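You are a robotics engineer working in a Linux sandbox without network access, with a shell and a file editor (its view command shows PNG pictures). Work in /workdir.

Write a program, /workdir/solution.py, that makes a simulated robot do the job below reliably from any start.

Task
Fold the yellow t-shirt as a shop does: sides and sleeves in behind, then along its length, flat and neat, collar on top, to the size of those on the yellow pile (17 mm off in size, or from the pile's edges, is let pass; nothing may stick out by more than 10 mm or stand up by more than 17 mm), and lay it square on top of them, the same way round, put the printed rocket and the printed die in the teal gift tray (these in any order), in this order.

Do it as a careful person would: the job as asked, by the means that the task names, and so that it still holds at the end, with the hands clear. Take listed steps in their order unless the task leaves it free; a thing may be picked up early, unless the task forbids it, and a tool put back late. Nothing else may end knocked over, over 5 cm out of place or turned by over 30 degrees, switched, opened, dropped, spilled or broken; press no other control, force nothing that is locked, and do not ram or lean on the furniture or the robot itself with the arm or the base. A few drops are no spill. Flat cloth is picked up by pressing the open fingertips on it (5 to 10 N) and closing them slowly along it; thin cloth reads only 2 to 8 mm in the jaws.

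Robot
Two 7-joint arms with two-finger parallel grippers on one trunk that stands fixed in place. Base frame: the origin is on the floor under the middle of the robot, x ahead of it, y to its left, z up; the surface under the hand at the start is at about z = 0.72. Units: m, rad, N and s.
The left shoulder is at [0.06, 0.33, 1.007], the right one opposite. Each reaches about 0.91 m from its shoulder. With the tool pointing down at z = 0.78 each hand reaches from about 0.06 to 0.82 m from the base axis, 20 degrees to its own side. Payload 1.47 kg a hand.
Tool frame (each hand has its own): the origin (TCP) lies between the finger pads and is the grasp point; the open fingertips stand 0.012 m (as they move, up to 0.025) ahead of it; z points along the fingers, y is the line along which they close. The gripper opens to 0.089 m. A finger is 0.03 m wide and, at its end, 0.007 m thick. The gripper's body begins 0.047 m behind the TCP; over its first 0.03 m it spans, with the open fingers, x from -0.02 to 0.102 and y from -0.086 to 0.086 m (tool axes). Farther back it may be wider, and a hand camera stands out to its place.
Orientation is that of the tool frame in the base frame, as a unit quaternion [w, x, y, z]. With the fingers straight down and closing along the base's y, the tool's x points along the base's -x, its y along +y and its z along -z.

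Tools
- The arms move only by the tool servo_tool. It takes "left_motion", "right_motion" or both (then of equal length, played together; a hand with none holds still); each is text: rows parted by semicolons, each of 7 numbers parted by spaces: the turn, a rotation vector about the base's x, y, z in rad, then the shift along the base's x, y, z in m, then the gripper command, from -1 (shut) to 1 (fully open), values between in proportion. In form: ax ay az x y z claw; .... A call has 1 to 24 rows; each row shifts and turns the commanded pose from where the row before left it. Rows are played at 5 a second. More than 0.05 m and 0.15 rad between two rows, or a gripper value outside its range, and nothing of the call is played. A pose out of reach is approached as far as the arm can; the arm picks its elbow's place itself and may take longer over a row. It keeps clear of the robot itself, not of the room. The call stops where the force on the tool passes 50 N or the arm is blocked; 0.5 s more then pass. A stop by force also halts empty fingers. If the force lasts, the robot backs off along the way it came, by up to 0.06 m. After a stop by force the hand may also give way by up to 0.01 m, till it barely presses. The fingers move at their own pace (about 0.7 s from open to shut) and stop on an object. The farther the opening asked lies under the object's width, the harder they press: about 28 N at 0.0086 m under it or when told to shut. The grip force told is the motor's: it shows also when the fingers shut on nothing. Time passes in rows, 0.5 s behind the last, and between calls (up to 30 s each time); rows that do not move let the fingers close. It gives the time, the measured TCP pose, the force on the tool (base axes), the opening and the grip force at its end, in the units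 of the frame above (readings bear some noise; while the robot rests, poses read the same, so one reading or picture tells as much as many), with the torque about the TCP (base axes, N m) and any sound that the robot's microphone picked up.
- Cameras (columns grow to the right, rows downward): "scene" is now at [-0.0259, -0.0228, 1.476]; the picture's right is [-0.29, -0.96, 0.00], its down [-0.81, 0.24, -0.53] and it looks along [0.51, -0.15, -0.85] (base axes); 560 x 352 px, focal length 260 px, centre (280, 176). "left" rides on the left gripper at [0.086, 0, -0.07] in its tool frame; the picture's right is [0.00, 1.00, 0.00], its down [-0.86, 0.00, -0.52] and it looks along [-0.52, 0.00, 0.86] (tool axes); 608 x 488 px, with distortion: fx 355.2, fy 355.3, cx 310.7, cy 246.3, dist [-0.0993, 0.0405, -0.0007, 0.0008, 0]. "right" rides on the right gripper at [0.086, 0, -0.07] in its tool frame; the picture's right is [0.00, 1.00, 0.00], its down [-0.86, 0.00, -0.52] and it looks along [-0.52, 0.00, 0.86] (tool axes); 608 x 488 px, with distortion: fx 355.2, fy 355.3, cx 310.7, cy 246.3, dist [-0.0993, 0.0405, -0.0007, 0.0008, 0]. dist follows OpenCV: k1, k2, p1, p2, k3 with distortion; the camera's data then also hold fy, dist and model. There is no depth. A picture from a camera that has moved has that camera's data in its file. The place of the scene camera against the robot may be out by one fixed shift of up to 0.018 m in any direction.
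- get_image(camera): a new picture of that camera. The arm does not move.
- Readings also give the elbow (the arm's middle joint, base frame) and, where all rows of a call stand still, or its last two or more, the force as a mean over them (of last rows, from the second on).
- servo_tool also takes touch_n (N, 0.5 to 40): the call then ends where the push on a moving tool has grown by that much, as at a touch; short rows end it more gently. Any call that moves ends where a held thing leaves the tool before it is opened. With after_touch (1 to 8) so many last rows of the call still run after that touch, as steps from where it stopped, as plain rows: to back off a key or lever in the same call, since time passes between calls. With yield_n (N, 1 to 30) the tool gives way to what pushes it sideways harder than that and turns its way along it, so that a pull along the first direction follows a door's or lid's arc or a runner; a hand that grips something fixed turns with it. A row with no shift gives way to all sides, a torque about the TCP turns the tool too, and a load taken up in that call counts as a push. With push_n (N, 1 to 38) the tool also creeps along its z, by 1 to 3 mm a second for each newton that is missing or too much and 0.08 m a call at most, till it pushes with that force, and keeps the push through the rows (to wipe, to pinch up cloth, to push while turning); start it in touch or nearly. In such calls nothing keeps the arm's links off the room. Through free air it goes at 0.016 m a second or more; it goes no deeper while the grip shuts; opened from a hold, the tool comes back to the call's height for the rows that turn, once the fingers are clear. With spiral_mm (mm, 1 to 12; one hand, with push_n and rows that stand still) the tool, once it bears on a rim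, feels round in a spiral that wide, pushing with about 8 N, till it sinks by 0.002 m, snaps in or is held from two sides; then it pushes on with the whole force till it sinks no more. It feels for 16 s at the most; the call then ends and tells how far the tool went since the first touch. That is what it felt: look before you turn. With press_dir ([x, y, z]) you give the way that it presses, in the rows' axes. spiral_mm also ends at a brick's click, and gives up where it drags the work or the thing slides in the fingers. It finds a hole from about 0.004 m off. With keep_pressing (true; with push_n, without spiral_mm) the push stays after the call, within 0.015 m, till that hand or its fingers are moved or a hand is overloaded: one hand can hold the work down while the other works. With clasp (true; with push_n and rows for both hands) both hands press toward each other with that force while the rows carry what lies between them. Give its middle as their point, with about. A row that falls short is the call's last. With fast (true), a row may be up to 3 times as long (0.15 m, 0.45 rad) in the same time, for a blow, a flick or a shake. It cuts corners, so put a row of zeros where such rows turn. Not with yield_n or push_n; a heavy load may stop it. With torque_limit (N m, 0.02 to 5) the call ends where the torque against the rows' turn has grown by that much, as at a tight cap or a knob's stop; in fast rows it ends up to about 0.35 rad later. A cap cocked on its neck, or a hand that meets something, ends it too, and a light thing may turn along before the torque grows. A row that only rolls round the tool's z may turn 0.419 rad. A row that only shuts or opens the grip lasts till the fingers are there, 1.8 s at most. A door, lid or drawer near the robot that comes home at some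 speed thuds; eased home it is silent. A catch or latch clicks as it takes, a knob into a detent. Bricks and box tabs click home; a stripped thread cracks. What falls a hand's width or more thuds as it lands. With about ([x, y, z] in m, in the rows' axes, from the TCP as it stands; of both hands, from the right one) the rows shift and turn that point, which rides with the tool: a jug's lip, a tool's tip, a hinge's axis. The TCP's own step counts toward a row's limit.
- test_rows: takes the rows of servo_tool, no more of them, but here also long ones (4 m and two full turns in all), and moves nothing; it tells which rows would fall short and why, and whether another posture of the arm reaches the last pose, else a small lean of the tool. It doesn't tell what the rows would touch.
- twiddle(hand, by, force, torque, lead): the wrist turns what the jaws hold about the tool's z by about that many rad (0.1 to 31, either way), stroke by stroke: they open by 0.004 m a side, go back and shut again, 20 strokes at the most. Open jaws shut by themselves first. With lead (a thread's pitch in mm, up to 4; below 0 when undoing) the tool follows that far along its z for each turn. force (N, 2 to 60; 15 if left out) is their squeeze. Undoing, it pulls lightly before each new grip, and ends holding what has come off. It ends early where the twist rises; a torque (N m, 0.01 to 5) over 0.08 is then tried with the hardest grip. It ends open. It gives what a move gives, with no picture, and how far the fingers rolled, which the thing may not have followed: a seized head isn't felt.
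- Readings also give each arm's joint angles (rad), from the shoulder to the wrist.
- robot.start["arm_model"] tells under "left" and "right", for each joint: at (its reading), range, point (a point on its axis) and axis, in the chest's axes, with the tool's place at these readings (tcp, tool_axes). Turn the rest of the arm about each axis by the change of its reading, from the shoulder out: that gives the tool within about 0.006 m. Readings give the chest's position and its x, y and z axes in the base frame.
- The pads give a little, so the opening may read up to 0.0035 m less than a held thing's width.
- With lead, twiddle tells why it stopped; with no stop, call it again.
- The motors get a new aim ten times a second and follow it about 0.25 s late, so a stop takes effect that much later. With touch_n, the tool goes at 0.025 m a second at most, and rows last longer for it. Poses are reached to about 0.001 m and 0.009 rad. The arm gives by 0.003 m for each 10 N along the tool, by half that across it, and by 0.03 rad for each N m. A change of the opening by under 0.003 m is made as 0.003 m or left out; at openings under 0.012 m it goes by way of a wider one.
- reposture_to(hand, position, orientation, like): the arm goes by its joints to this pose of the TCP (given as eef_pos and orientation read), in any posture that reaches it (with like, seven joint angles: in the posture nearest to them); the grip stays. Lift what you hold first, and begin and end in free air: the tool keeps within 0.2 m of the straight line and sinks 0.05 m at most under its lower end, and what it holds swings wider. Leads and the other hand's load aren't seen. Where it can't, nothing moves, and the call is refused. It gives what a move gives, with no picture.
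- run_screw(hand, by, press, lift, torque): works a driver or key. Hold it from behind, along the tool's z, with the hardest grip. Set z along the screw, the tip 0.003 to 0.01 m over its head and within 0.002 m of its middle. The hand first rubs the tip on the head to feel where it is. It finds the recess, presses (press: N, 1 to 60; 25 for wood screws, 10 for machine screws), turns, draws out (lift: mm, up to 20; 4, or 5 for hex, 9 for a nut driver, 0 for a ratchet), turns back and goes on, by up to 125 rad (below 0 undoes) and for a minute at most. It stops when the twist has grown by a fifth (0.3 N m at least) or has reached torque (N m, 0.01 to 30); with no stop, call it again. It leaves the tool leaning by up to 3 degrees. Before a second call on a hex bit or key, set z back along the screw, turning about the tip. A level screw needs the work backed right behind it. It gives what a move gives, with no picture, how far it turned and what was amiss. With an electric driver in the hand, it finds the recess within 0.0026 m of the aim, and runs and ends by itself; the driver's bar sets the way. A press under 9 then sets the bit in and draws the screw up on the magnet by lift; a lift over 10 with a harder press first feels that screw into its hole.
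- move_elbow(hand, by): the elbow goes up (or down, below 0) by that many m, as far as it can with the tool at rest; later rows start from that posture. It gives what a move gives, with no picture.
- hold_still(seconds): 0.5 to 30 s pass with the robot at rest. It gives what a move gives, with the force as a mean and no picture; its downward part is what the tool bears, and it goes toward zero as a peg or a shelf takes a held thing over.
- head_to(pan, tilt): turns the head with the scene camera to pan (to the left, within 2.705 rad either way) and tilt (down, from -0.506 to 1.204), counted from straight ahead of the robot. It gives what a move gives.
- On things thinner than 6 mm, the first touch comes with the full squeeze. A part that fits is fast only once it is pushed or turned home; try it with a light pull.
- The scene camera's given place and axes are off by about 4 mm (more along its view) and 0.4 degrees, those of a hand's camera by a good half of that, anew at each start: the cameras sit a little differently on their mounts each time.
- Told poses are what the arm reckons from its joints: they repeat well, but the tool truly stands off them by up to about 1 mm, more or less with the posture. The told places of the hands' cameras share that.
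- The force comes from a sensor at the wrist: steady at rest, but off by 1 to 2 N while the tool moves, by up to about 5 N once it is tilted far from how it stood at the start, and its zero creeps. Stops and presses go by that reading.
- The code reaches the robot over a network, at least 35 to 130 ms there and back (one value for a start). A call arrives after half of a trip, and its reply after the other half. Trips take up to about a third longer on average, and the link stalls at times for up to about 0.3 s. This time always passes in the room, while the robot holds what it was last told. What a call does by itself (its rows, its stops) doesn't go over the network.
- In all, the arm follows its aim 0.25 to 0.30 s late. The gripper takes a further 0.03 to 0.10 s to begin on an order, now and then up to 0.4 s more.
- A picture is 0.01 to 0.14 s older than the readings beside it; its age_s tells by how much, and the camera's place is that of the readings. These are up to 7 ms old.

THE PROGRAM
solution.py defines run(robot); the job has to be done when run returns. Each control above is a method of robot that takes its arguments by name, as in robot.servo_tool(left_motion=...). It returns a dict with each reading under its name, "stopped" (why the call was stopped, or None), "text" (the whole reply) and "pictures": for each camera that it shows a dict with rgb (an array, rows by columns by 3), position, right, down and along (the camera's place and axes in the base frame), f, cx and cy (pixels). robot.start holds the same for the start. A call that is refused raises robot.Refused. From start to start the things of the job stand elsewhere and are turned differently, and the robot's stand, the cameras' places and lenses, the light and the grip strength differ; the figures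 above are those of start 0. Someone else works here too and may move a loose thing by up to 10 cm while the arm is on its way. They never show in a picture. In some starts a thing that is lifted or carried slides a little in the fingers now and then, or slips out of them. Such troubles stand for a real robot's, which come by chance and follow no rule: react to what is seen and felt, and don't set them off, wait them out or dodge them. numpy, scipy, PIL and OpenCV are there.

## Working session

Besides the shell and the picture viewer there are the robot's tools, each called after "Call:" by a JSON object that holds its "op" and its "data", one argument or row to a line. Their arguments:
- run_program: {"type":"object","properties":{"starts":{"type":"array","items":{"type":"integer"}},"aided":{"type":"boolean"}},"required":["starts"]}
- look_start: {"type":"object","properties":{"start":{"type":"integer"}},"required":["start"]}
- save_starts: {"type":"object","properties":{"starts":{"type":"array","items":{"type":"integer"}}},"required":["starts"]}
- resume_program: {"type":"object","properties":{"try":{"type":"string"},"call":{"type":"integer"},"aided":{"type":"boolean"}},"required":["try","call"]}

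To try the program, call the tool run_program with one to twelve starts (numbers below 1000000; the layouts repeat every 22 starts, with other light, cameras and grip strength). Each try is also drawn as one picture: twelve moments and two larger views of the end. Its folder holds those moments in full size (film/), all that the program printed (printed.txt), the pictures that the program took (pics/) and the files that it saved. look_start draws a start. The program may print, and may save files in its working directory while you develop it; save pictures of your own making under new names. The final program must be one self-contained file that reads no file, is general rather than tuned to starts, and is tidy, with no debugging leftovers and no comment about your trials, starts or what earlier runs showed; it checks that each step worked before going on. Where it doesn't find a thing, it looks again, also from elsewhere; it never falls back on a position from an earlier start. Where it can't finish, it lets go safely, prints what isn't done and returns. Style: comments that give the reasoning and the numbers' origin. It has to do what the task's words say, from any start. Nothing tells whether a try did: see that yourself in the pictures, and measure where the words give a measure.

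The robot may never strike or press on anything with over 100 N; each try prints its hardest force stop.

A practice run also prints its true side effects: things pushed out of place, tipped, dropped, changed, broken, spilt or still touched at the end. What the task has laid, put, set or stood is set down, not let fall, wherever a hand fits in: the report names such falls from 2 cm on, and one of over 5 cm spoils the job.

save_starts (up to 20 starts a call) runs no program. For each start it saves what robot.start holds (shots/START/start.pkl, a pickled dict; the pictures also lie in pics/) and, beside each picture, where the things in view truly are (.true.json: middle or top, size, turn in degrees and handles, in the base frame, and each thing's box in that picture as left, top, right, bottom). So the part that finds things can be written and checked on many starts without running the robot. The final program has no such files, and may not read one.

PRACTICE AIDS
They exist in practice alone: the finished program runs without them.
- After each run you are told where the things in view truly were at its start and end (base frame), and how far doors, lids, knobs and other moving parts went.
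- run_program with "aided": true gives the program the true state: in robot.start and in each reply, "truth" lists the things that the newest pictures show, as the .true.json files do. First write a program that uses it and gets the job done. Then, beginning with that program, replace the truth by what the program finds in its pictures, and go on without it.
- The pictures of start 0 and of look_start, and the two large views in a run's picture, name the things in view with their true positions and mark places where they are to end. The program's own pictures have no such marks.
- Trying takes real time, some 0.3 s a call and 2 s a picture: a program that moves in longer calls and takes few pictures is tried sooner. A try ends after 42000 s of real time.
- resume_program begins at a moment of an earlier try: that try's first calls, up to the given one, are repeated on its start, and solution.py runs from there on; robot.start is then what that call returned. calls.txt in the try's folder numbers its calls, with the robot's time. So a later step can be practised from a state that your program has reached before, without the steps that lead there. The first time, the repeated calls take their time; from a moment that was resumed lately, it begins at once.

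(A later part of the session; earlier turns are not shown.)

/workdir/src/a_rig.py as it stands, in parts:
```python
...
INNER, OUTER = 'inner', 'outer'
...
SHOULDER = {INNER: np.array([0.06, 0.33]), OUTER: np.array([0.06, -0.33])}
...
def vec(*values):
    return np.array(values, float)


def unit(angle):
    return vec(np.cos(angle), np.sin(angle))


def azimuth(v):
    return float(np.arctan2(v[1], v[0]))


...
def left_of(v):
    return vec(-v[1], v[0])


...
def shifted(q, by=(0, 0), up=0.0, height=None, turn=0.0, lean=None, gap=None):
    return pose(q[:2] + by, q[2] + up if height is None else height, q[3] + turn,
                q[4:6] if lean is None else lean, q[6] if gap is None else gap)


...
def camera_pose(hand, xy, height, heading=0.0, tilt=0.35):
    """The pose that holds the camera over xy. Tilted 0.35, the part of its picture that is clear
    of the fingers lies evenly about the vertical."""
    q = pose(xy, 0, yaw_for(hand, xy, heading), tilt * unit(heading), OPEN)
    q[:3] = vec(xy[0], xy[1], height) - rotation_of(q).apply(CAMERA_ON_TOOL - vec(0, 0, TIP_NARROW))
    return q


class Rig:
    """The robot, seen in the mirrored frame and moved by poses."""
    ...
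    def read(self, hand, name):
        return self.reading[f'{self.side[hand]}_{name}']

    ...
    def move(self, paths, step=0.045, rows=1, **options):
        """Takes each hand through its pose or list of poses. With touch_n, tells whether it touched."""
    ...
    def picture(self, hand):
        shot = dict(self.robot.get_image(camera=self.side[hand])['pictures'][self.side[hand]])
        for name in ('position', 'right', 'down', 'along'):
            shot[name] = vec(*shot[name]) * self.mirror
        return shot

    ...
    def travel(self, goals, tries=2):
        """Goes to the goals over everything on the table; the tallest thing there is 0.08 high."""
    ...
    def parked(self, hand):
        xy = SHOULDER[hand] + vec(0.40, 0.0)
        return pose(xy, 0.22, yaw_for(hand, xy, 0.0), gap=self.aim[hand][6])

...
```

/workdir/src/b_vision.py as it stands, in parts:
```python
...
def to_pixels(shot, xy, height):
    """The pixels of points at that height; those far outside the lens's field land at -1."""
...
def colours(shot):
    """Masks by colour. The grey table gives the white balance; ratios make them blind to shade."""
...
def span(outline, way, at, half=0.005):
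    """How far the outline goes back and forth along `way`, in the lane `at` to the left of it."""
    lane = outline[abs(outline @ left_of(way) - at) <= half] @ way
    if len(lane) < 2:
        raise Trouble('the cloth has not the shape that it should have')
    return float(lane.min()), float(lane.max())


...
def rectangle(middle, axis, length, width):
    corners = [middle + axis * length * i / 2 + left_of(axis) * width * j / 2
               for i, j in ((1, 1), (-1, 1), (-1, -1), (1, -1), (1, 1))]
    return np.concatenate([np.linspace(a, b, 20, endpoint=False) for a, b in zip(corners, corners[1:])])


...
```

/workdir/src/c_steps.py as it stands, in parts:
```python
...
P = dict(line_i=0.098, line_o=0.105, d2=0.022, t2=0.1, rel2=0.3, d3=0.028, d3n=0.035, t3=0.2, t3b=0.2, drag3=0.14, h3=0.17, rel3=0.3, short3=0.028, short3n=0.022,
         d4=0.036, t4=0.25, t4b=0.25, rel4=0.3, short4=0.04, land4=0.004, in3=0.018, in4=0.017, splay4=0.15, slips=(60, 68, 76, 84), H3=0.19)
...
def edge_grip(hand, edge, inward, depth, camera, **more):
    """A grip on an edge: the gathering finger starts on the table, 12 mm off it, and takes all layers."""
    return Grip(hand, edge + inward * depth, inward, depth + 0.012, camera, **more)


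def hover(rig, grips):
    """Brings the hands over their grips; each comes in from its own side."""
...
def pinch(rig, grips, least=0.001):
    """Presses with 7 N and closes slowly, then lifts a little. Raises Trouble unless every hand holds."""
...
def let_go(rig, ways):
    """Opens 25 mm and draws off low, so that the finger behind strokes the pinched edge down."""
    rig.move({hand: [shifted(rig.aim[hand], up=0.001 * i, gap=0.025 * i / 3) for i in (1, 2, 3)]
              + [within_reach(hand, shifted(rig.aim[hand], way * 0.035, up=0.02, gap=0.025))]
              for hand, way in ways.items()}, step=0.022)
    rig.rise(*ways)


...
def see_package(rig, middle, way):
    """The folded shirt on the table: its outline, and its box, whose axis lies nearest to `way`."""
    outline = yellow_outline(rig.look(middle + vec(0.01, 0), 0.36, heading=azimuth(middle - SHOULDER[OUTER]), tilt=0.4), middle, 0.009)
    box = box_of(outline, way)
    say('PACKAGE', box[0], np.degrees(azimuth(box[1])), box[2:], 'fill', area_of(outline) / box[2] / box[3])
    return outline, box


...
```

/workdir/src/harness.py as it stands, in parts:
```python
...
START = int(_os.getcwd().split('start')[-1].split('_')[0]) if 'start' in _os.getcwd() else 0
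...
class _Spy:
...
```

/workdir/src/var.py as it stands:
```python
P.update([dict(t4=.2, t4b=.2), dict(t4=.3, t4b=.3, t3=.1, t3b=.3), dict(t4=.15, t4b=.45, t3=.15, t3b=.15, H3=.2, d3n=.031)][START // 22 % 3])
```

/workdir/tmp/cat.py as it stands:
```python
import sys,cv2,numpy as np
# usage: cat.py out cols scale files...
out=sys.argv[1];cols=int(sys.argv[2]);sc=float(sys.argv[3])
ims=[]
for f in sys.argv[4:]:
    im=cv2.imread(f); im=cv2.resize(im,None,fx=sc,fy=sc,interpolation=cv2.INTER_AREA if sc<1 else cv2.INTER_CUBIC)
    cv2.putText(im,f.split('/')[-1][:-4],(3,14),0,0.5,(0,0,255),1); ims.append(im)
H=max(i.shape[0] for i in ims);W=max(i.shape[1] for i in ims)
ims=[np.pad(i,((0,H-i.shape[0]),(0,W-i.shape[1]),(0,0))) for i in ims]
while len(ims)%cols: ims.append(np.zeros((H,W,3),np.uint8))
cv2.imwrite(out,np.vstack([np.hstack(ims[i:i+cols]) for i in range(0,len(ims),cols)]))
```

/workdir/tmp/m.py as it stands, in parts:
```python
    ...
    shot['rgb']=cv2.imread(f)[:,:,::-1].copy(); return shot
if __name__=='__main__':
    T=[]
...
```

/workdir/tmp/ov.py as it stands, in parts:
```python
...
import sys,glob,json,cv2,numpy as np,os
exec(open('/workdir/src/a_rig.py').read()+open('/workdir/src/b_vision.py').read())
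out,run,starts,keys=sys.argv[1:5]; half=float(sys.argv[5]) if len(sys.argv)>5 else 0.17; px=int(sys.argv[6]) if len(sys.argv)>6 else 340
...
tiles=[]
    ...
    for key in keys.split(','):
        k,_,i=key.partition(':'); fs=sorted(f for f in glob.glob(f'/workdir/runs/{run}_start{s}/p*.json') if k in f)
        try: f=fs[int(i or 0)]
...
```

View /workdir/tmp/a.png

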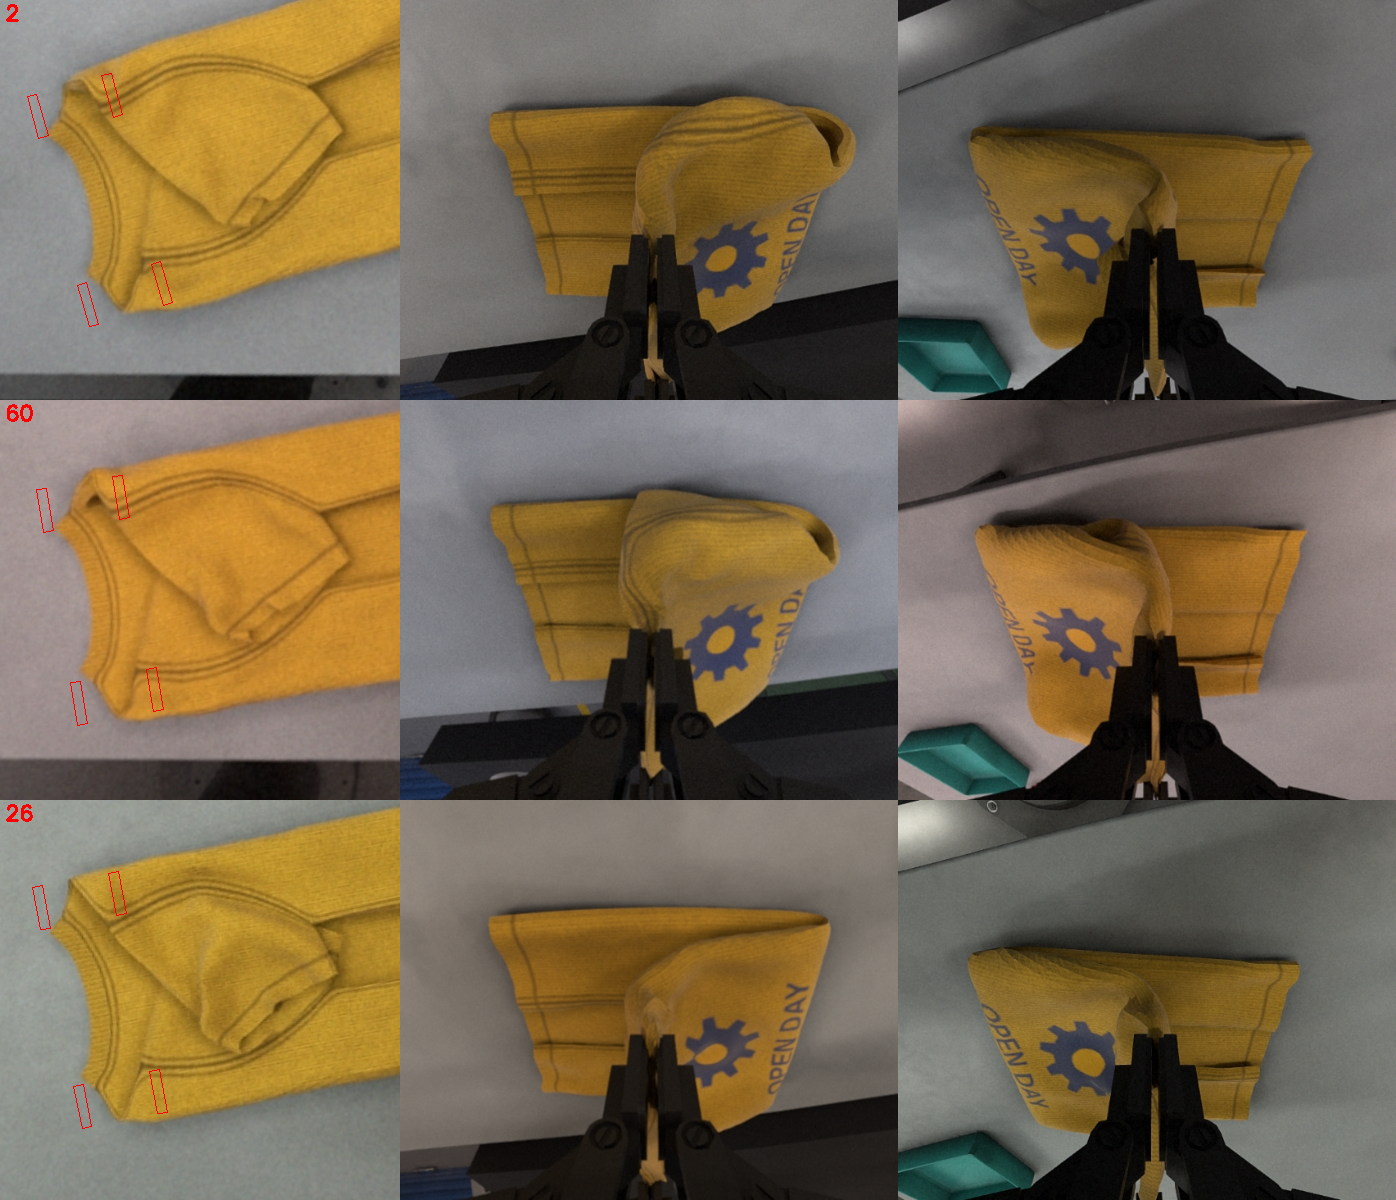

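View /workdir/tmp/b.png

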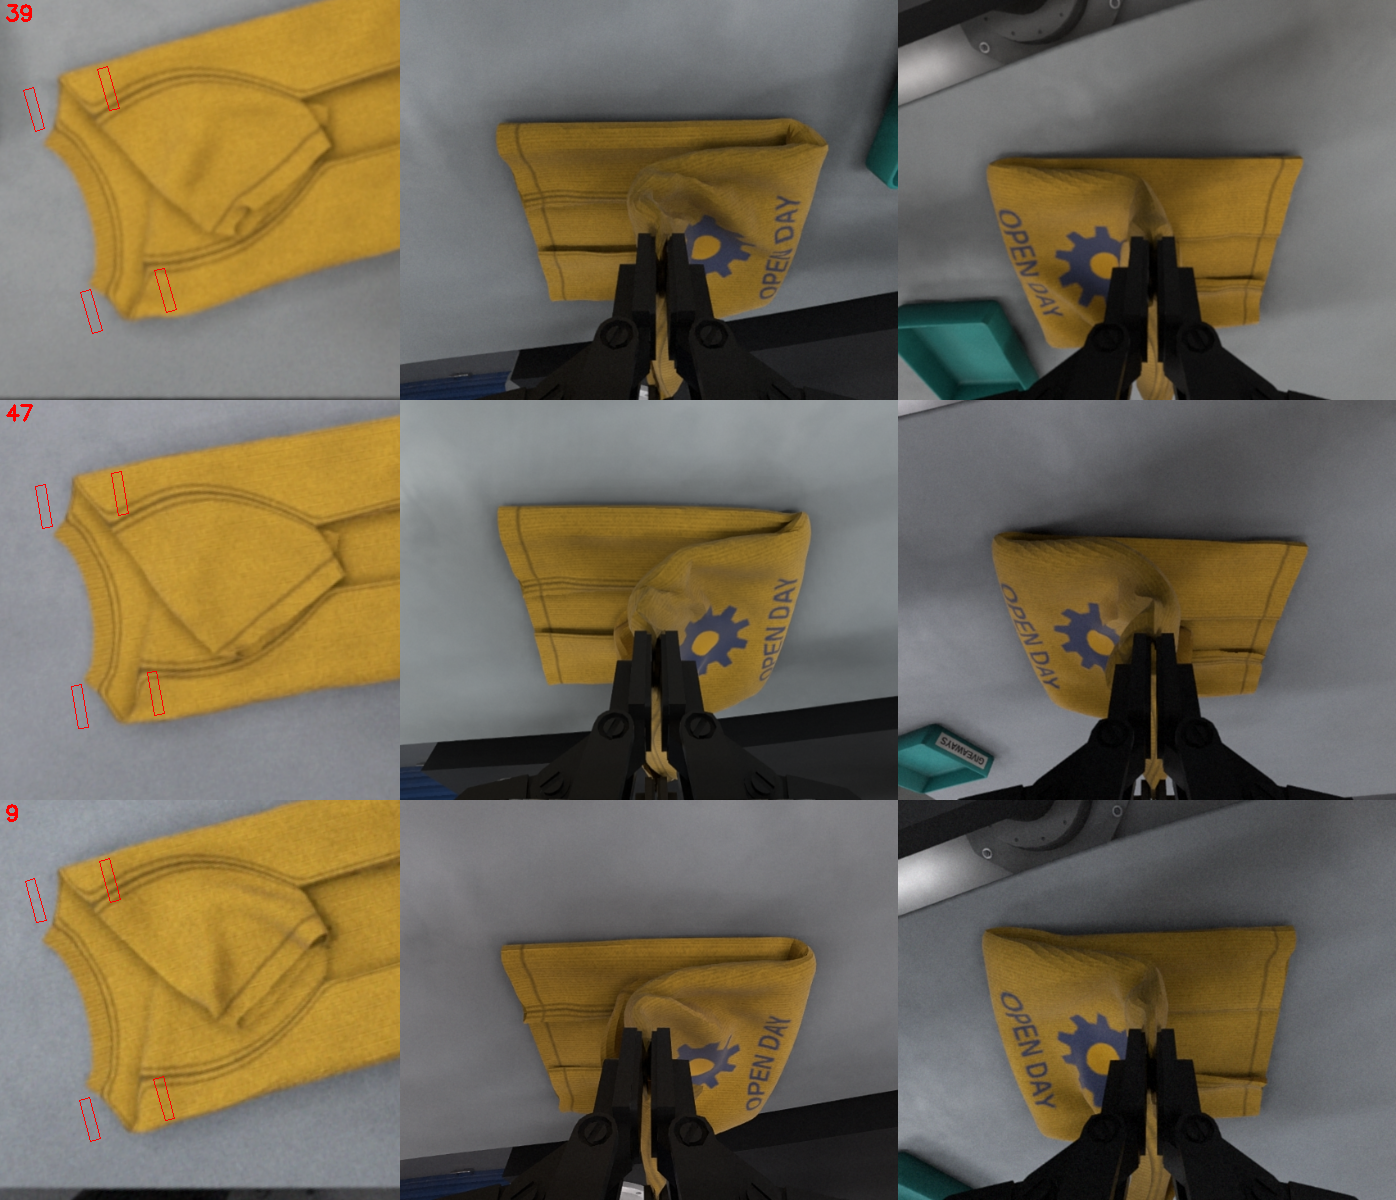

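```bash
cd /workdir && cat mk.sh; head -5 runs/014_start18/calls.txt | cut -c1-250; cat > tmp/callno.py <<'E'
"""callno.py run start pattern : call numbers (from calls.txt) of the log lines that match"""
import sys,re
run,s,pat=sys.argv[1:4]
calls=[l for l in open(f'/workdir/runs/{run}_start{s}/calls.txt')]
n=0
for l in open(f'/workdir/runs/{run}_start{s}/log.txt'):
    if re.match(r'\s*[\d.]+\s+\d+ \S+ n=|PIC|\s*[\d.]+ REPOSTURE|REPOSTURE|TEST',l):
        n+=1
        if re.search(pat,l): print(n,l[:110].rstrip(),'||',calls[n-1][:40].rstrip() if n<=len(calls) else '')
E
python3 tmp/callno.py 014 18 'lay_on_pile'; python3 tmp/callno.py 014 22 'see_pile|lay_on_pile.hover'
```

```text
#!/bin/bash
cd /workdir; cat src/a_rig.py src/b_vision.py src/c_steps.py src/harness.py src/var.py > solution.py; python3 -m pyflakes solution.py 2>/dev/null || python3 -m py_compile solution.py
1 5.4 s servo_tool
2 6.5 s servo_tool
3 6.6 s get_image
4 6.8 s get_image
5 9.4 s servo_tool
122 265.4 4785 shirt_onto_pile.onto_pile.lay_on_pile.hover.travel n=10 || 122 265.4 s servo_tool
123 267.1 4791 shirt_onto_pile.onto_pile.lay_on_pile.hover n=5 || 123 267.1 s servo_tool
124 268.9 4859 shirt_onto_pile.onto_pile.lay_on_pile.pinch n=2 || 124 268.9 s servo_tool
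125 270.1 4933 shirt_onto_pile.onto_pile.lay_on_pile.pinch n=3 || 125 270.1 s servo_tool
126 272.1 5101 shirt_onto_pile.onto_pile.lay_on_pile.pinch n=7 || 126 272.1 s servo_tool
127 273.7 5223 shirt_onto_pile.onto_pile.lay_on_pile.pinch n=2 || 127 273.7 s servo_tool
128 275.2 5318 shirt_onto_pile.onto_pile.lay_on_pile.carry n=3 || 128 275.2 s servo_tool
129 PIC p20_shirt_onto_pile-onto_pile-lay_on_pile ('yellow t', [0.64, -0.073, 0.751], None, 0.824) ('folded y', [0 || 129 275.3 s get_image
130 PIC p21_shirt_onto_pile-onto_pile-lay_on_pile ('yellow t', [0.639, -0.073, 0.751], None, 0.824) ('folded y', [ || 130 275.5 s get_image
131 281.7 5701 shirt_onto_pile.onto_pile.lay_on_pile.carry n=24 || 131 281.7 s servo_tool
132 PIC p22_shirt_onto_pile-onto_pile-lay_on_pile ('yellow t', [0.287, -0.395, 0.894], None, 1.003) ('folded y', [ || 132 281.8 s get_image
133 286.1 5973 shirt_onto_pile.onto_pile.lay_on_pile.carry n=14 || 133 286.1 s servo_tool
134 287.7 6049 shirt_onto_pile.onto_pile.lay_on_pile.let_go n=5 || 134 287.7 s servo_tool
135 289.5 6070 shirt_onto_pile.onto_pile.lay_on_pile.let_go.rise n=2 || 135 289.5 s servo_tool
57 112.1 3704 shirt_onto_pile.onto_pile.see_pile.look.travel n=12 || 57 112.1 s servo_tool
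58 PIC p11_shirt_onto_pile-onto_pile-see_pile ('yellow t', [0.411, -0.112, 0.731], None, 0.756) ('folded y', [0.4 || 58 112.2 s get_image
75 149.4 4530 shirt_onto_pile.onto_pile.slide_pile.see_pile.look.travel n=8 || 75 149.4 s servo_tool
76 PIC p13_shirt_onto_pile-onto_pile-slide_pile-see_pile ('yellow t', [0.663, -0.145, 0.731], None, 0.757) ('fold || 76 149.5 s get_image
82 168.2 4598 shirt_onto_pile.onto_pile.slide_pile.see_pile.look.travel n=16 || 82 168.2 s servo_tool
83 PIC p14_shirt_onto_pile-onto_pile-slide_pile-see_pile ('yellow t', [0.663, -0.145, 0.731], None, 0.757) ('fold || 83 168.3 s get_image
84 172.4 4611 shirt_onto_pile.onto_pile.lay_on_pile.hover.travel n=14 || 84 172.4 s servo_tool
85 174.2 4616 shirt_onto_pile.onto_pile.lay_on_pile.hover n=5 || 85 174.2 s servo_tool
99 200.6 5849 shirt_onto_pile.onto_pile.see_pile.look.travel n=14 || 99 200.6 s servo_tool
100 PIC p18_shirt_onto_pile-onto_pile-see_pile ('yellow t', [0.384, -0.413, 0.778], None, 0.813) ('folded y', [0.3 || 100 200.7 s get_image
```

```bash
cd /workdir
cat > mk.sh <<'E'
#!/bin/bash
cd /workdir; cat src/a_rig.py src/b_vision.py src/c_steps.py src/harness.py src/var.py ${1:+src/$1.py} > solution.py; python3 -m pyflakes solution.py 2>/dev/null || python3 -m py_compile solution.py
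E
sed -i "s/line += '\\\\n      %s %s F=%s o=%s q=%s' % (h\[0\], s.rig.measured(h)\[:6\], s.rig.read(h, 'contact_force'), s.rig.read(h, 'opening'), ' '.join('%.1f' % v for v in s.rig.read(h, 'joint angles')))/line += '\\\\n      %s %s F=%s o=%s q=%s T=%s' % (h[0], s.rig.measured(h)[:6], s.rig.read(h, 'contact_force'), s.rig.read(h, 'opening'), ' '.join('%.1f' % v for v in s.rig.read(h, 'joint angles')), s.rig.read(h, 'torque'))/" src/harness.py; grep -n "T=%s" src/harness.py | wc -l
cat > src/exp.py <<'E'

def stereo(rig, middle, n=4):
    a = azimuth(middle - SHOULDER[OUTER])
    for d in [(0, .05), (0, -.05), (-.05, 0), (.05, 0)][:n]:
        xy = middle + unit(a) * d[0] + left_of(unit(a)) * d[1]
        rig.travel({OUTER: camera_pose(OUTER, xy, 0.30, a, 0.45)})
        rig.picture(OUTER)

def yellow_share(shot, middle, way, length, width):
    pts = np.array([middle + way * s + left_of(way) * t for s in np.linspace(-length / 2, length / 2, 7) for t in np.linspace(-width / 2, width / 2, 7)])
    px = to_pixels(shot, pts[None], 0.002)
    return float(cv2.remap(colours(shot)['yellow'].astype(np.float32), px, None, cv2.INTER_LINEAR).mean())

def run(robot):
    rig = Rig(_Spy(robot))
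    try:
        if START == 18:
            rig.travel({INNER: rig.parked(INNER)})
            stereo(rig, vec(0.386, -0.362))
        else:
            middle, way = vec(0.654, -0.141), unit(0)
            for tilt in ((.1, .1), (.05, .05), (.15, .15)):
                outline, (middle, ahead, length, _) = see_package(rig, middle, way)
                left = left_of(ahead)
                sides = span(outline, left, -((outline @ ahead).min() + 0.05))
                lanes = {INNER: sides[1] - P['in4'], OUTER: sides[0] + P['in4']}
                for hand, lane in lanes.items():
                    edge = ahead * span(outline, ahead, lane)[0] + left * lane
                    grip = {hand: edge_grip(hand, edge, ahead, P['d4'], azimuth(-left), tilt=tilt, layers=8)}
                    other = INNER if hand == OUTER else OUTER
                    rig.travel({other: rig.parked(other)})
                    hover(rig, grip)
                    try:
                        pinch(rig, grip)
                    except Missed:
                        print(tilt, hand, 'missed'); continue
                    q = rig.aim[hand]
                    rig.move({hand: shifted(q, ahead * 0.02, height=0.06)}, step=0.02)
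                    share = yellow_share(rig.picture(hand), edge + ahead * 0.008, ahead, 0.012, 0.02)
                    print(tilt, hand, 'opening', rig.read(hand, 'opening'), 'left behind', round(share, 2))
                    rig.move({hand: shifted(q, -ahead * 0.012, height=0.02, lean=-0.3 * ahead)}, step=0.02)
                    let_go(rig, {hand: -ahead})
            see_package(rig, middle, way)
    except Trouble as trouble:
        print('Not done:', trouble)
        _tb.print_exc(file=_log)
E
./mk.sh exp
```

```text
1
```

Call:
{"op": "resume_program", "data": {
  "try": "014_start18",
  "call": 135,
  "aided": true
}}

```text
start 18: the program ran to its end; ended at 300 s after 9 calls; force stops 0; side effects: od pile was pushed out of place; picture: runs/015_start18/film.png
truly, at the start (base frame, m): yellow t-shirt middle [0.496, -0.15, 0.722], its own corners (two of the hem, then the upper outer ends) [[0.265, 0.017, 0.722], [0.265, -0.316, 0.722], [0.611, -0.402, 0.723], [0.611, 0.103, 0.723]], the middle of its top edge [0.699, -0.15, 0.722], 100% lying open; printed rocket middle [0.262, 0.197, 0.751], turned 175.0 degrees; teal gift tray top [0.453, 0.156, 0.724], turned -103.0 degrees; printed die middle [0.341, 0.052, 0.734], turned -80.0 degrees; teal gift tray middle [0.453, 0.156, 0.735], turned -103.0 degrees
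truly, at the end (base frame, m): yellow t-shirt middle [0.379, -0.359, 0.777], its own corners (two of the hem, then the upper outer ends) [[0.467, -0.289, 0.773], [0.476, -0.343, 0.772], [0.375, -0.33, 0.766], [0.399, -0.407, 0.777]], the middle of its top edge [0.47, -0.32, 0.775], 25% lying open; printed rocket middle [0.262, 0.197, 0.751], turned 175.0 degrees; teal gift tray top [0.453, 0.156, 0.724], turned -103.0 degrees; printed die middle [0.341, 0.052, 0.734], turned -80.0 degrees; folded yellow t-shirt middle [0.386, -0.362, 0.751], turned -69.0 degrees; folded yellow t-shirt middle [0.394, -0.36, 0.73], turned -71.0 degrees; teal gift tray middle [0.453, 0.156, 0.735], turned -103.0 degrees
```

Call:
{"op": "resume_program", "data": {
  "try": "014_start22",
  "call": 83,
  "aided": true
}}

```text
start 22: the program ran to its end; ended at 303 s after 81 calls; force stops 0; side effects: od pile was pushed out of place; picture: runs/016_start22/film.png
truly, at the start (base frame, m): yellow t-shirt middle [0.594, -0.193, 0.722], its own corners (two of the hem, then the upper outer ends) [[0.35, -0.046, 0.722], [0.377, -0.377, 0.722], [0.728, -0.436, 0.723], [0.689, 0.067, 0.723]], the middle of its top edge [0.796, -0.177, 0.722], 100% lying open; printed rocket middle [0.399, 0.188, 0.751], turned -85.0 degrees; teal gift tray top [0.536, 0.112, 0.724], turned -99.0 degrees; printed die middle [0.361, 0.057, 0.734], turned -140.0 degrees; teal gift tray middle [0.536, 0.112, 0.735], turned -99.0 degrees
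truly, at the end (base frame, m): yellow t-shirt middle [0.62, -0.139, 0.732], its own corners (two of the hem, then the upper outer ends) [[0.517, -0.12, 0.725], [0.519, -0.168, 0.734], [0.594, -0.092, 0.735], [0.593, -0.192, 0.725]], the middle of its top edge [0.519, -0.147, 0.722], 25% lying open; printed rocket middle [0.399, 0.188, 0.751], turned -85.0 degrees; teal gift tray top [0.536, 0.112, 0.724], turned -99.0 degrees; printed die middle [0.361, 0.057, 0.734], turned -140.0 degrees; teal gift tray middle [0.536, 0.112, 0.735], turned -99.0 degrees; folded yellow t-shirt middle [0.387, -0.384, 0.751], turned -70.0 degrees; folded yellow t-shirt middle [0.397, -0.381, 0.73], turned -71.0 degrees
(0.1, 0.1) inner opening 0.006 left behind 0.0
(0.1, 0.1) outer opening 0.0076 left behind 0.0
(0.05, 0.05) inner opening 0.006 left behind 0.02
(0.05, 0.05) outer opening 0.0067 left behind 0.0
(0.15, 0.15) inner opening 0.006 left behind 0.0
(0.15, 0.15) outer opening 0.0065 left behind 0.0
```

```bash
cd /workdir; ls -ltr --time-style=full-iso runs | tail -3; ls -l --time-style=full-iso runs/01[56]*/log.txt runs/01[56]*/solution.py
```

```text
drwxr-xr-x 4 agent agent  4096 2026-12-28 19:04:46.347016560 +0000 014_start51
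drwxr-xr-x 4 agent agent  4096 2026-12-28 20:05:36.714852626 +0000 015_start18
drwxr-xr-x 4 agent agent  4096 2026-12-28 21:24:20.814640472 +0000 016_start22
-rw-r--r-- 1 agent agent  1464 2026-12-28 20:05:01.474854209 +0000 runs/015_start18/log.txt
-rw-r--r-- 1 agent agent 70934 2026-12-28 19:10:54.531109769 +0000 runs/015_start18/solution.py
-rw-r--r-- 1 agent agent 13710 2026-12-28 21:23:28.482642822 +0000 runs/016_start22/log.txt
-rw-r--r-- 1 agent agent 70934 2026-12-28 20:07:24.749058032 +0000 runs/016_start22/solution.py
```

```bash
cd /workdir; grep -A1 -E "pinch" runs/016_start22/log.txt | grep -v "^--" | cut -c1-190 | head -60; ls runs/015_start18 runs/016_start22 | head -60
```

```text
183.4 2248 pinch n=2
      i [ 0.571 -0.057  0.008  1.511  0.103 -0.002] F=[-0.1, 0.5, 0.9] o=0.0492 q=0.6 0.8 0.1 1.6 -0.2 0.7 -0.8 T=[-0.06, -0.06, 0.0]
184.6 2280 pinch n=3
      i [ 0.574 -0.057  0.003  1.511  0.109 -0.005] F=[-0.6, 0.9, 4.5] o=0.0499 q=0.6 0.8 0.1 1.6 -0.2 0.7 -0.8 T=[-0.1, -0.15, 0.01]
186.6 2343 pinch n=7
      i [ 0.595 -0.06   0.008  1.51   0.106 -0.005] F=[-1.9, 0.0, 7.3] o=0.0065 q=0.5 0.9 0.1 1.4 -0.2 0.8 -0.8 T=[-0.07, -0.05, 0.0]
187.6 2376 pinch n=2
      i [ 0.595 -0.057  0.028  1.517  0.096 -0.003] F=[0.3, 0.3, -0.1] o=0.006 q=0.5 0.8 0.1 1.4 -0.2 0.8 -0.9 T=[-0.08, 0.02, -0.01]
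202.9 2576 pinch n=2
      o [ 0.566 -0.211  0.008 -4.769  0.102 -0.003] F=[-0.3, 0.2, 0.0] o=0.0488 q=0.2 0.5 -0.0 2.2 -0.1 0.4 1.9 T=[-0.05, -0.08, -0.01]
204.9 2650 pinch n=3
      o [ 0.569 -0.211  0.004 -4.763  0.107 -0.003] F=[-0.4, -0.4, 5.3] o=0.0473 q=0.2 0.5 -0.0 2.1 -0.1 0.4 1.9 T=[-0.06, -0.25, -0.03]
207.0 2737 pinch n=7
      o [ 0.59  -0.211  0.009 -4.769  0.103 -0.002] F=[-2.5, 0.5, 7.8] o=0.0084 q=0.2 0.5 -0.0 2.1 -0.0 0.5 1.9 T=[0.0, -0.08, 0.0]
208.1 2781 pinch n=2
      o [ 0.589 -0.212  0.029 -4.769  0.095 -0.007] F=[-0.1, 0.6, -0.3] o=0.0076 q=0.2 0.5 -0.0 2.1 -0.0 0.5 1.9 T=[-0.08, -0.02, -0.02]
227.3 3049 pinch n=2
      i [ 0.553 -0.058  0.009  1.53   0.051 -0.001] F=[-0.1, 0.2, 0.8] o=0.0464 q=0.5 0.8 0.2 1.6 -0.2 0.8 -0.8 T=[-0.02, -0.02, 0.01]
228.5 3088 pinch n=3
      i [ 0.555 -0.058  0.005  1.53   0.058 -0.005] F=[0.1, 1.3, 5.2] o=0.0468 q=0.5 0.8 0.2 1.6 -0.2 0.8 -0.8 T=[-0.08, -0.1, 0.02]
230.5 3157 pinch n=7
      i [ 0.576 -0.061  0.008  1.53   0.048 -0.009] F=[-2.1, 1.3, 7.4] o=0.0067 q=0.5 0.8 0.2 1.5 -0.2 0.8 -0.8 T=[-0.18, 0.0, -0.01]
231.5 3188 pinch n=2
      i [ 0.575 -0.058  0.027  1.528  0.044  0.   ] F=[-0.3, 0.7, 0.1] o=0.0065 q=0.5 0.8 0.2 1.5 -0.2 0.9 -0.8 T=[-0.13, -0.05, 0.0]
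247.2 3382 pinch n=2
      o [ 0.552 -0.207  0.009 -4.756  0.051 -0.001] F=[0.2, 0.4, 0.4] o=0.048 q=0.1 0.5 0.1 2.1 -0.2 0.5 2.0 T=[-0.05, 0.02, 0.01]
248.4 3424 pinch n=3
      o [ 0.553 -0.207  0.005 -4.756  0.058  0.   ] F=[0.0, 0.5, 4.9] o=0.0488 q=0.1 0.5 0.1 2.1 -0.2 0.5 2.0 T=[-0.01, -0.17, 0.01]
250.4 3505 pinch n=7
      o [ 0.575 -0.207  0.009 -4.751  0.055  0.003] F=[-2.3, 0.6, 7.4] o=0.0076 q=0.1 0.5 0.1 2.1 -0.2 0.5 2.0 T=[-0.01, 0.02, 0.01]
251.5 3549 pinch n=2
      o [ 0.574 -0.207  0.03  -4.752  0.051 -0.001] F=[-0.1, 0.4, -0.6] o=0.0067 q=0.1 0.5 0.1 2.1 -0.1 0.6 1.9 T=[-0.03, -0.03, 0.0]
268.9 3771 pinch n=2
      i [ 0.539 -0.061  0.008  1.568  0.151 -0.004] F=[0.3, 0.4, 0.6] o=0.0473 q=0.6 0.7 0.2 1.7 -0.4 0.6 -0.6 T=[-0.07, 0.04, 0.0]
270.1 3809 pinch n=3
      i [ 0.54  -0.062  0.004  1.565  0.15  -0.003] F=[-3.0, 2.7, 7.1] o=0.048 q=0.6 0.7 0.2 1.7 -0.4 0.6 -0.6 T=[0.01, 0.09, -0.03]
272.1 3894 pinch n=7
      i [ 0.562 -0.064  0.007  1.568  0.15  -0.009] F=[-1.9, 0.5, 6.4] o=0.006 q=0.5 0.8 0.2 1.6 -0.4 0.7 -0.6 T=[-0.14, -0.01, -0.01]
273.2 3935 pinch n=2
      i [ 0.562 -0.061  0.027  1.565  0.15  -0.003] F=[-0.1, 0.1, 0.1] o=0.006 q=0.5 0.7 0.2 1.6 -0.3 0.7 -0.7 T=[-0.03, -0.02, 0.0]
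288.4 4161 pinch n=2
      o [ 0.54  -0.209  0.008 -4.71   0.149 -0.001] F=[-0.3, 0.6, 0.2] o=0.048 q=-0.1 0.4 0.3 2.3 -0.5 0.4 2.2 T=[-0.08, -0.05, -0.01]
289.6 4203 pinch n=3
      o [ 0.541 -0.209  0.004 -4.707  0.149  0.002] F=[-3.3, 0.0, 8.1] o=0.0488 q=-0.1 0.4 0.3 2.3 -0.5 0.3 2.2 T=[0.0, 0.06, 0.02]
291.6 4293 pinch n=7
      o [ 0.564 -0.208  0.009 -4.71   0.149 -0.001] F=[-2.7, 0.4, 7.8] o=0.0072 q=-0.1 0.5 0.3 2.2 -0.5 0.4 2.2 T=[-0.04, -0.06, 0.0]
292.6 4336 pinch n=2
      o [ 0.563 -0.209  0.03  -4.71   0.149 -0.001] F=[-0.4, 0.8, -0.3] o=0.0065 q=-0.1 0.4 0.4 2.2 -0.4 0.4 2.1 T=[-0.09, -0.06, -0.02]
runs/015_start18:
calls.txt
film
film.png
log.txt
p01_stereo.json
p01_stereo.png
p02_stereo.json
p02_stereo.png
p03_stereo.json
p03_stereo.png
p04_stereo.json
p04_stereo.png
pics
printed.txt
solution.py

runs/016_start22:
calls.txt
film
film.png
log.txt
p01_see_package.json
p01_see_package.png
p02_.json
p02_.png
p03_.json
p03_.png
p04_see_package.json
p04_see_package.png
p05_.json
p05_.png
p06_.json
p06_.png
p07_see_package.json
p07_see_package.png
p08_.json
p08_.png
p09_.json
p09_.png
p10_see_package.json
p10_see_package.png
pics
printed.txt
solution.py
```

```bash
cd /workdir && cat > tmp/hm.py <<'E'
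"""hm.py out run start[,start] key : plane-sweep height maps from the pictures whose name holds key"""
import sys,glob,json,cv2,numpy as np,os
exec(open('/workdir/src/a_rig.py').read()+open('/workdir/src/b_vision.py').read())
def load(f):
    d=json.load(open(f)); m=vec(1,d['mirror'],1)
    shot={a:(np.array(v)*m if a in('position','right','down','along') else v) for a,v in d.items()}
    shot['rgb']=cv2.imread(f[:-5]+'.png')[:,:,::-1].copy(); return shot
def sweep(shots,c,way,half=0.15,cell=0.001,hs=np.arange(0.0,0.105,0.0015)):
    u=np.arange(half,-half,-cell); g=c+u[:,None,None]*way+u[None,:,None]*left_of(way)
    imgs=[]
    for s in shots:
        l=np.log(s['rgb'].astype(np.float32).sum(2)+20); imgs.append(cv2.GaussianBlur(l,(0,0),0.7)-cv2.GaussianBlur(l,(0,0),5))
    cost=[]
    for h in hs:
        w=[cv2.remap(i,to_pixels(s,g,h),None,cv2.INTER_LINEAR) for i,s in zip(imgs,shots)]
        tot=0;B=lambda a:cv2.GaussianBlur(a,(0,0),4)
        for i in range(len(w)):
            for j in range(i):
                tot=tot+B(w[i]*w[j])/np.sqrt(B(w[i]**2)*B(w[j]**2)+1e-9)
        cost.append(tot/(len(w)*(len(w)-1)/2))
    cost=np.array(cost); cost=np.array([cv2.GaussianBlur(x,(0,0),2) for x in cost]); H=hs[cost.argmax(0)]
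    return g,H,cost.max(0)
if __name__=='__main__':
    out,run,starts,key=sys.argv[1:5]; tiles=[]
    for s in starts.split(','):
        fs=sorted(f for f in glob.glob(f'/workdir/runs/{run}_start{s}/p*.json') if key in f)
        if len(sys.argv)>5: fs=eval('fs['+sys.argv[5]+']')
        if len(fs)<2: continue
        shots=[load(f) for f in fs]; m=shots[0]['mirror']
        T=shots[0]['truth']; t=[t for t in T if t['name']=='yellow t-shirt'][0]; p=[t for t in T if t['name'].startswith('folded')]
        p=max(p,key=lambda t:t['centre'][2]); c=np.array(p['centre'][:2])*(1,m); way=unit(np.radians(p['yaw']+90))*(1,m)
        g,H,q=sweep(shots,c,way)
        px=np.zeros(g.shape,np.float32)
        for h in np.unique(H): px[H==h]=to_pixels(shots[0],g,h)[H==h]
        im=cv2.remap(shots[0]['rgb'][:,:,::-1],to_pixels(shots[0],g,0.06),None,cv2.INTER_LINEAR); im=np.clip(im*(150/max(np.percentile(im,70),1)),0,255).astype(np.uint8)
        col=cv2.applyColorMap(np.clip((H-0.042)/0.05*255,0,255).astype(np.uint8),cv2.COLORMAP_JET); col[q<0.35]=0
        for a in (im,col): cv2.rectangle(a,(150-94,150-114),(150+94,150+114),(255,255,255),1)
        cv2.putText(im,f"{s} top {t['top_z']-.762:.3f}",(3,13),0,0.45,(0,0,255),1)
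        for y in range(45,270,30):
            for x in range(70,240,32):
                if q[y,x]>.35: cv2.putText(col,'%d'%round(1000*(H[y,x]-0.042)),(x-8,y+4),0,0.36,(0,0,0),1)
        tiles+= [im,col]
    while len(tiles)%4: tiles.append(np.zeros_like(tiles[0]))
    cv2.imwrite(out,np.vstack([np.hstack(tiles[i:i+4]) for i in range(0,len(tiles),4)]))
E
python3 tmp/hm.py tmp/a.png 015 18 stereo; python3 - <<'E'
import cv2,numpy as np
a=cv2.imread('/workdir/tmp/a.png')[:,:600]; cv2.imwrite('/workdir/tmp/a.png',cv2.resize(a,None,fx=2,fy=2))
E
python3 tmp/ov.py tmp/b.png 016 22 see_package:0,see_package:1,see_package:2,see_package:3 0.17 340
```

```text
(no output)
```

View /workdir/tmp/a.png

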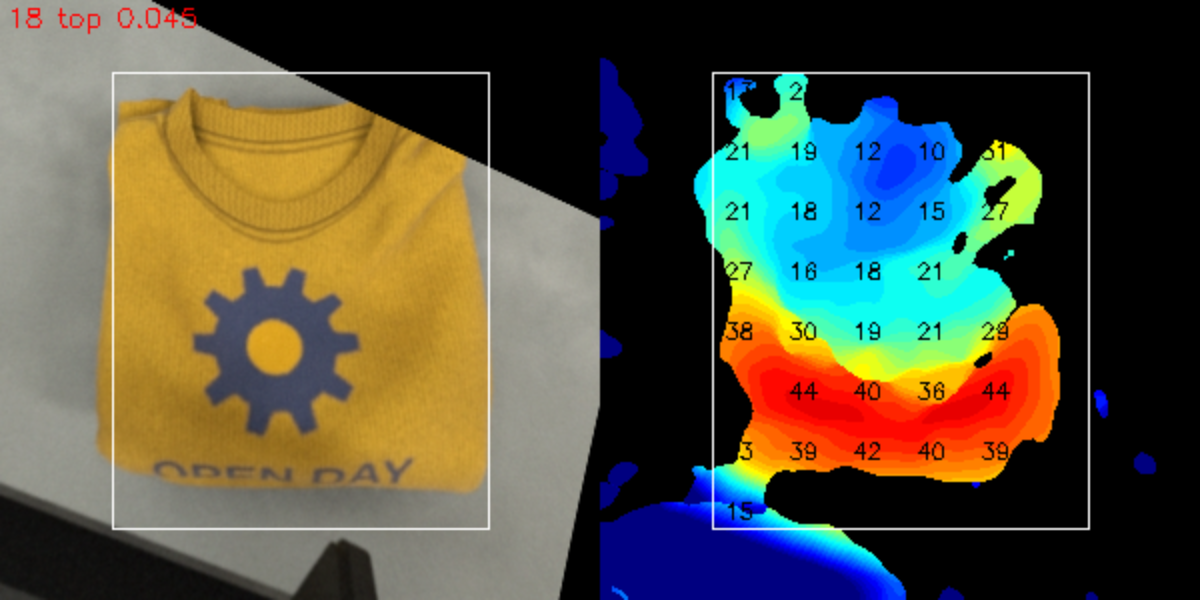

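View /workdir/tmp/b.png

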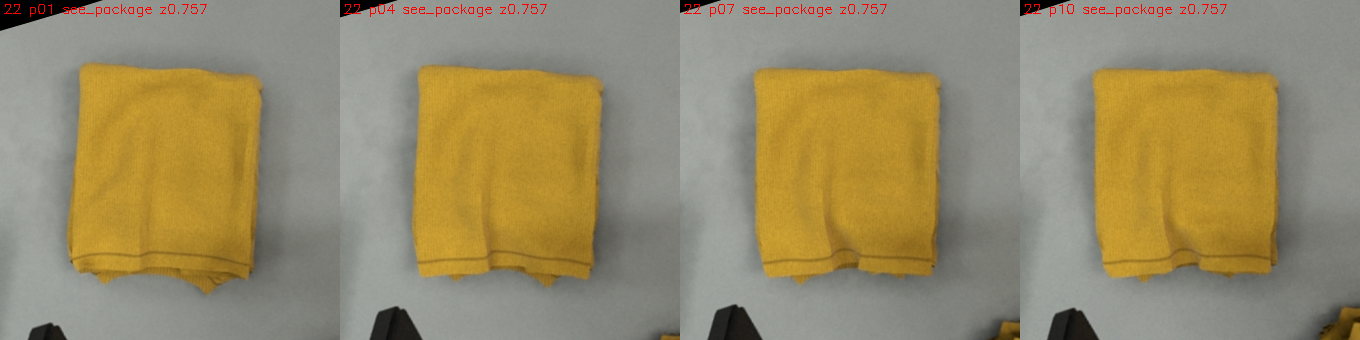

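```bash
cd /workdir; python3 tmp/cat.py tmp/a.png 3 0.7 runs/016_start22/p0{2,5,8,3,6,9}_.png; grep -h -E "MISSED|Not done" runs/01[134]_start*/log.txt runs/01[134]_start*/printed.txt | sort | uniq -c; grep -h THINGS runs/014_start{18,51}/log.txt | cut -c1-200
```

```text
      2 MISSED the rocket is not in the fingers
      2 MISSED the rocket was moved
      6 Not done: a pinch took no cloth
      3 Not done: an arm cannot get where it is needed
      6 Not done: no print is seen on top of the pile
      1 Not done: stopped in row 1 (left hand): the arm was blocked (arm near the other arm); the commanded pose is now the measured one
      1 Not done: stopped in row 1 (left hand): the arm was blocked; the commanded pose is now the measured one
      1 Not done: stopped in row 1 (right hand): the force on the tool passed its limit at 51 N (the readings are from after the stop) (hand on the other arm); the commanded pose is now the measured one
      1 Not done: the hand finds no room behind the pile
THINGS {'rocket': array([0.273, 0.194]), 'die': array([0.343, 0.052]), 'tray': array([0.458, 0.155])}
THINGS {'rocket': array([0.487, 0.148]), 'die': array([0.343, 0.052]), 'tray': array([0.457, 0.155])}
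THINGS {'rocket': array([0.487, 0.148]), 'die': array([0.426, 0.163]), 'tray': array([0.458, 0.155])}
THINGS {'rocket': array([0.437, 0.229]), 'die': array([ 0.396, -0.   ]), 'tray': array([0.568, 0.162])}
THINGS {'rocket': array([0.597, 0.159]), 'die': array([ 0.396, -0.001]), 'tray': array([0.568, 0.162])}
THINGS {'rocket': array([0.597, 0.159]), 'die': array([0.533, 0.158]), 'tray': array([0.568, 0.162])}
```

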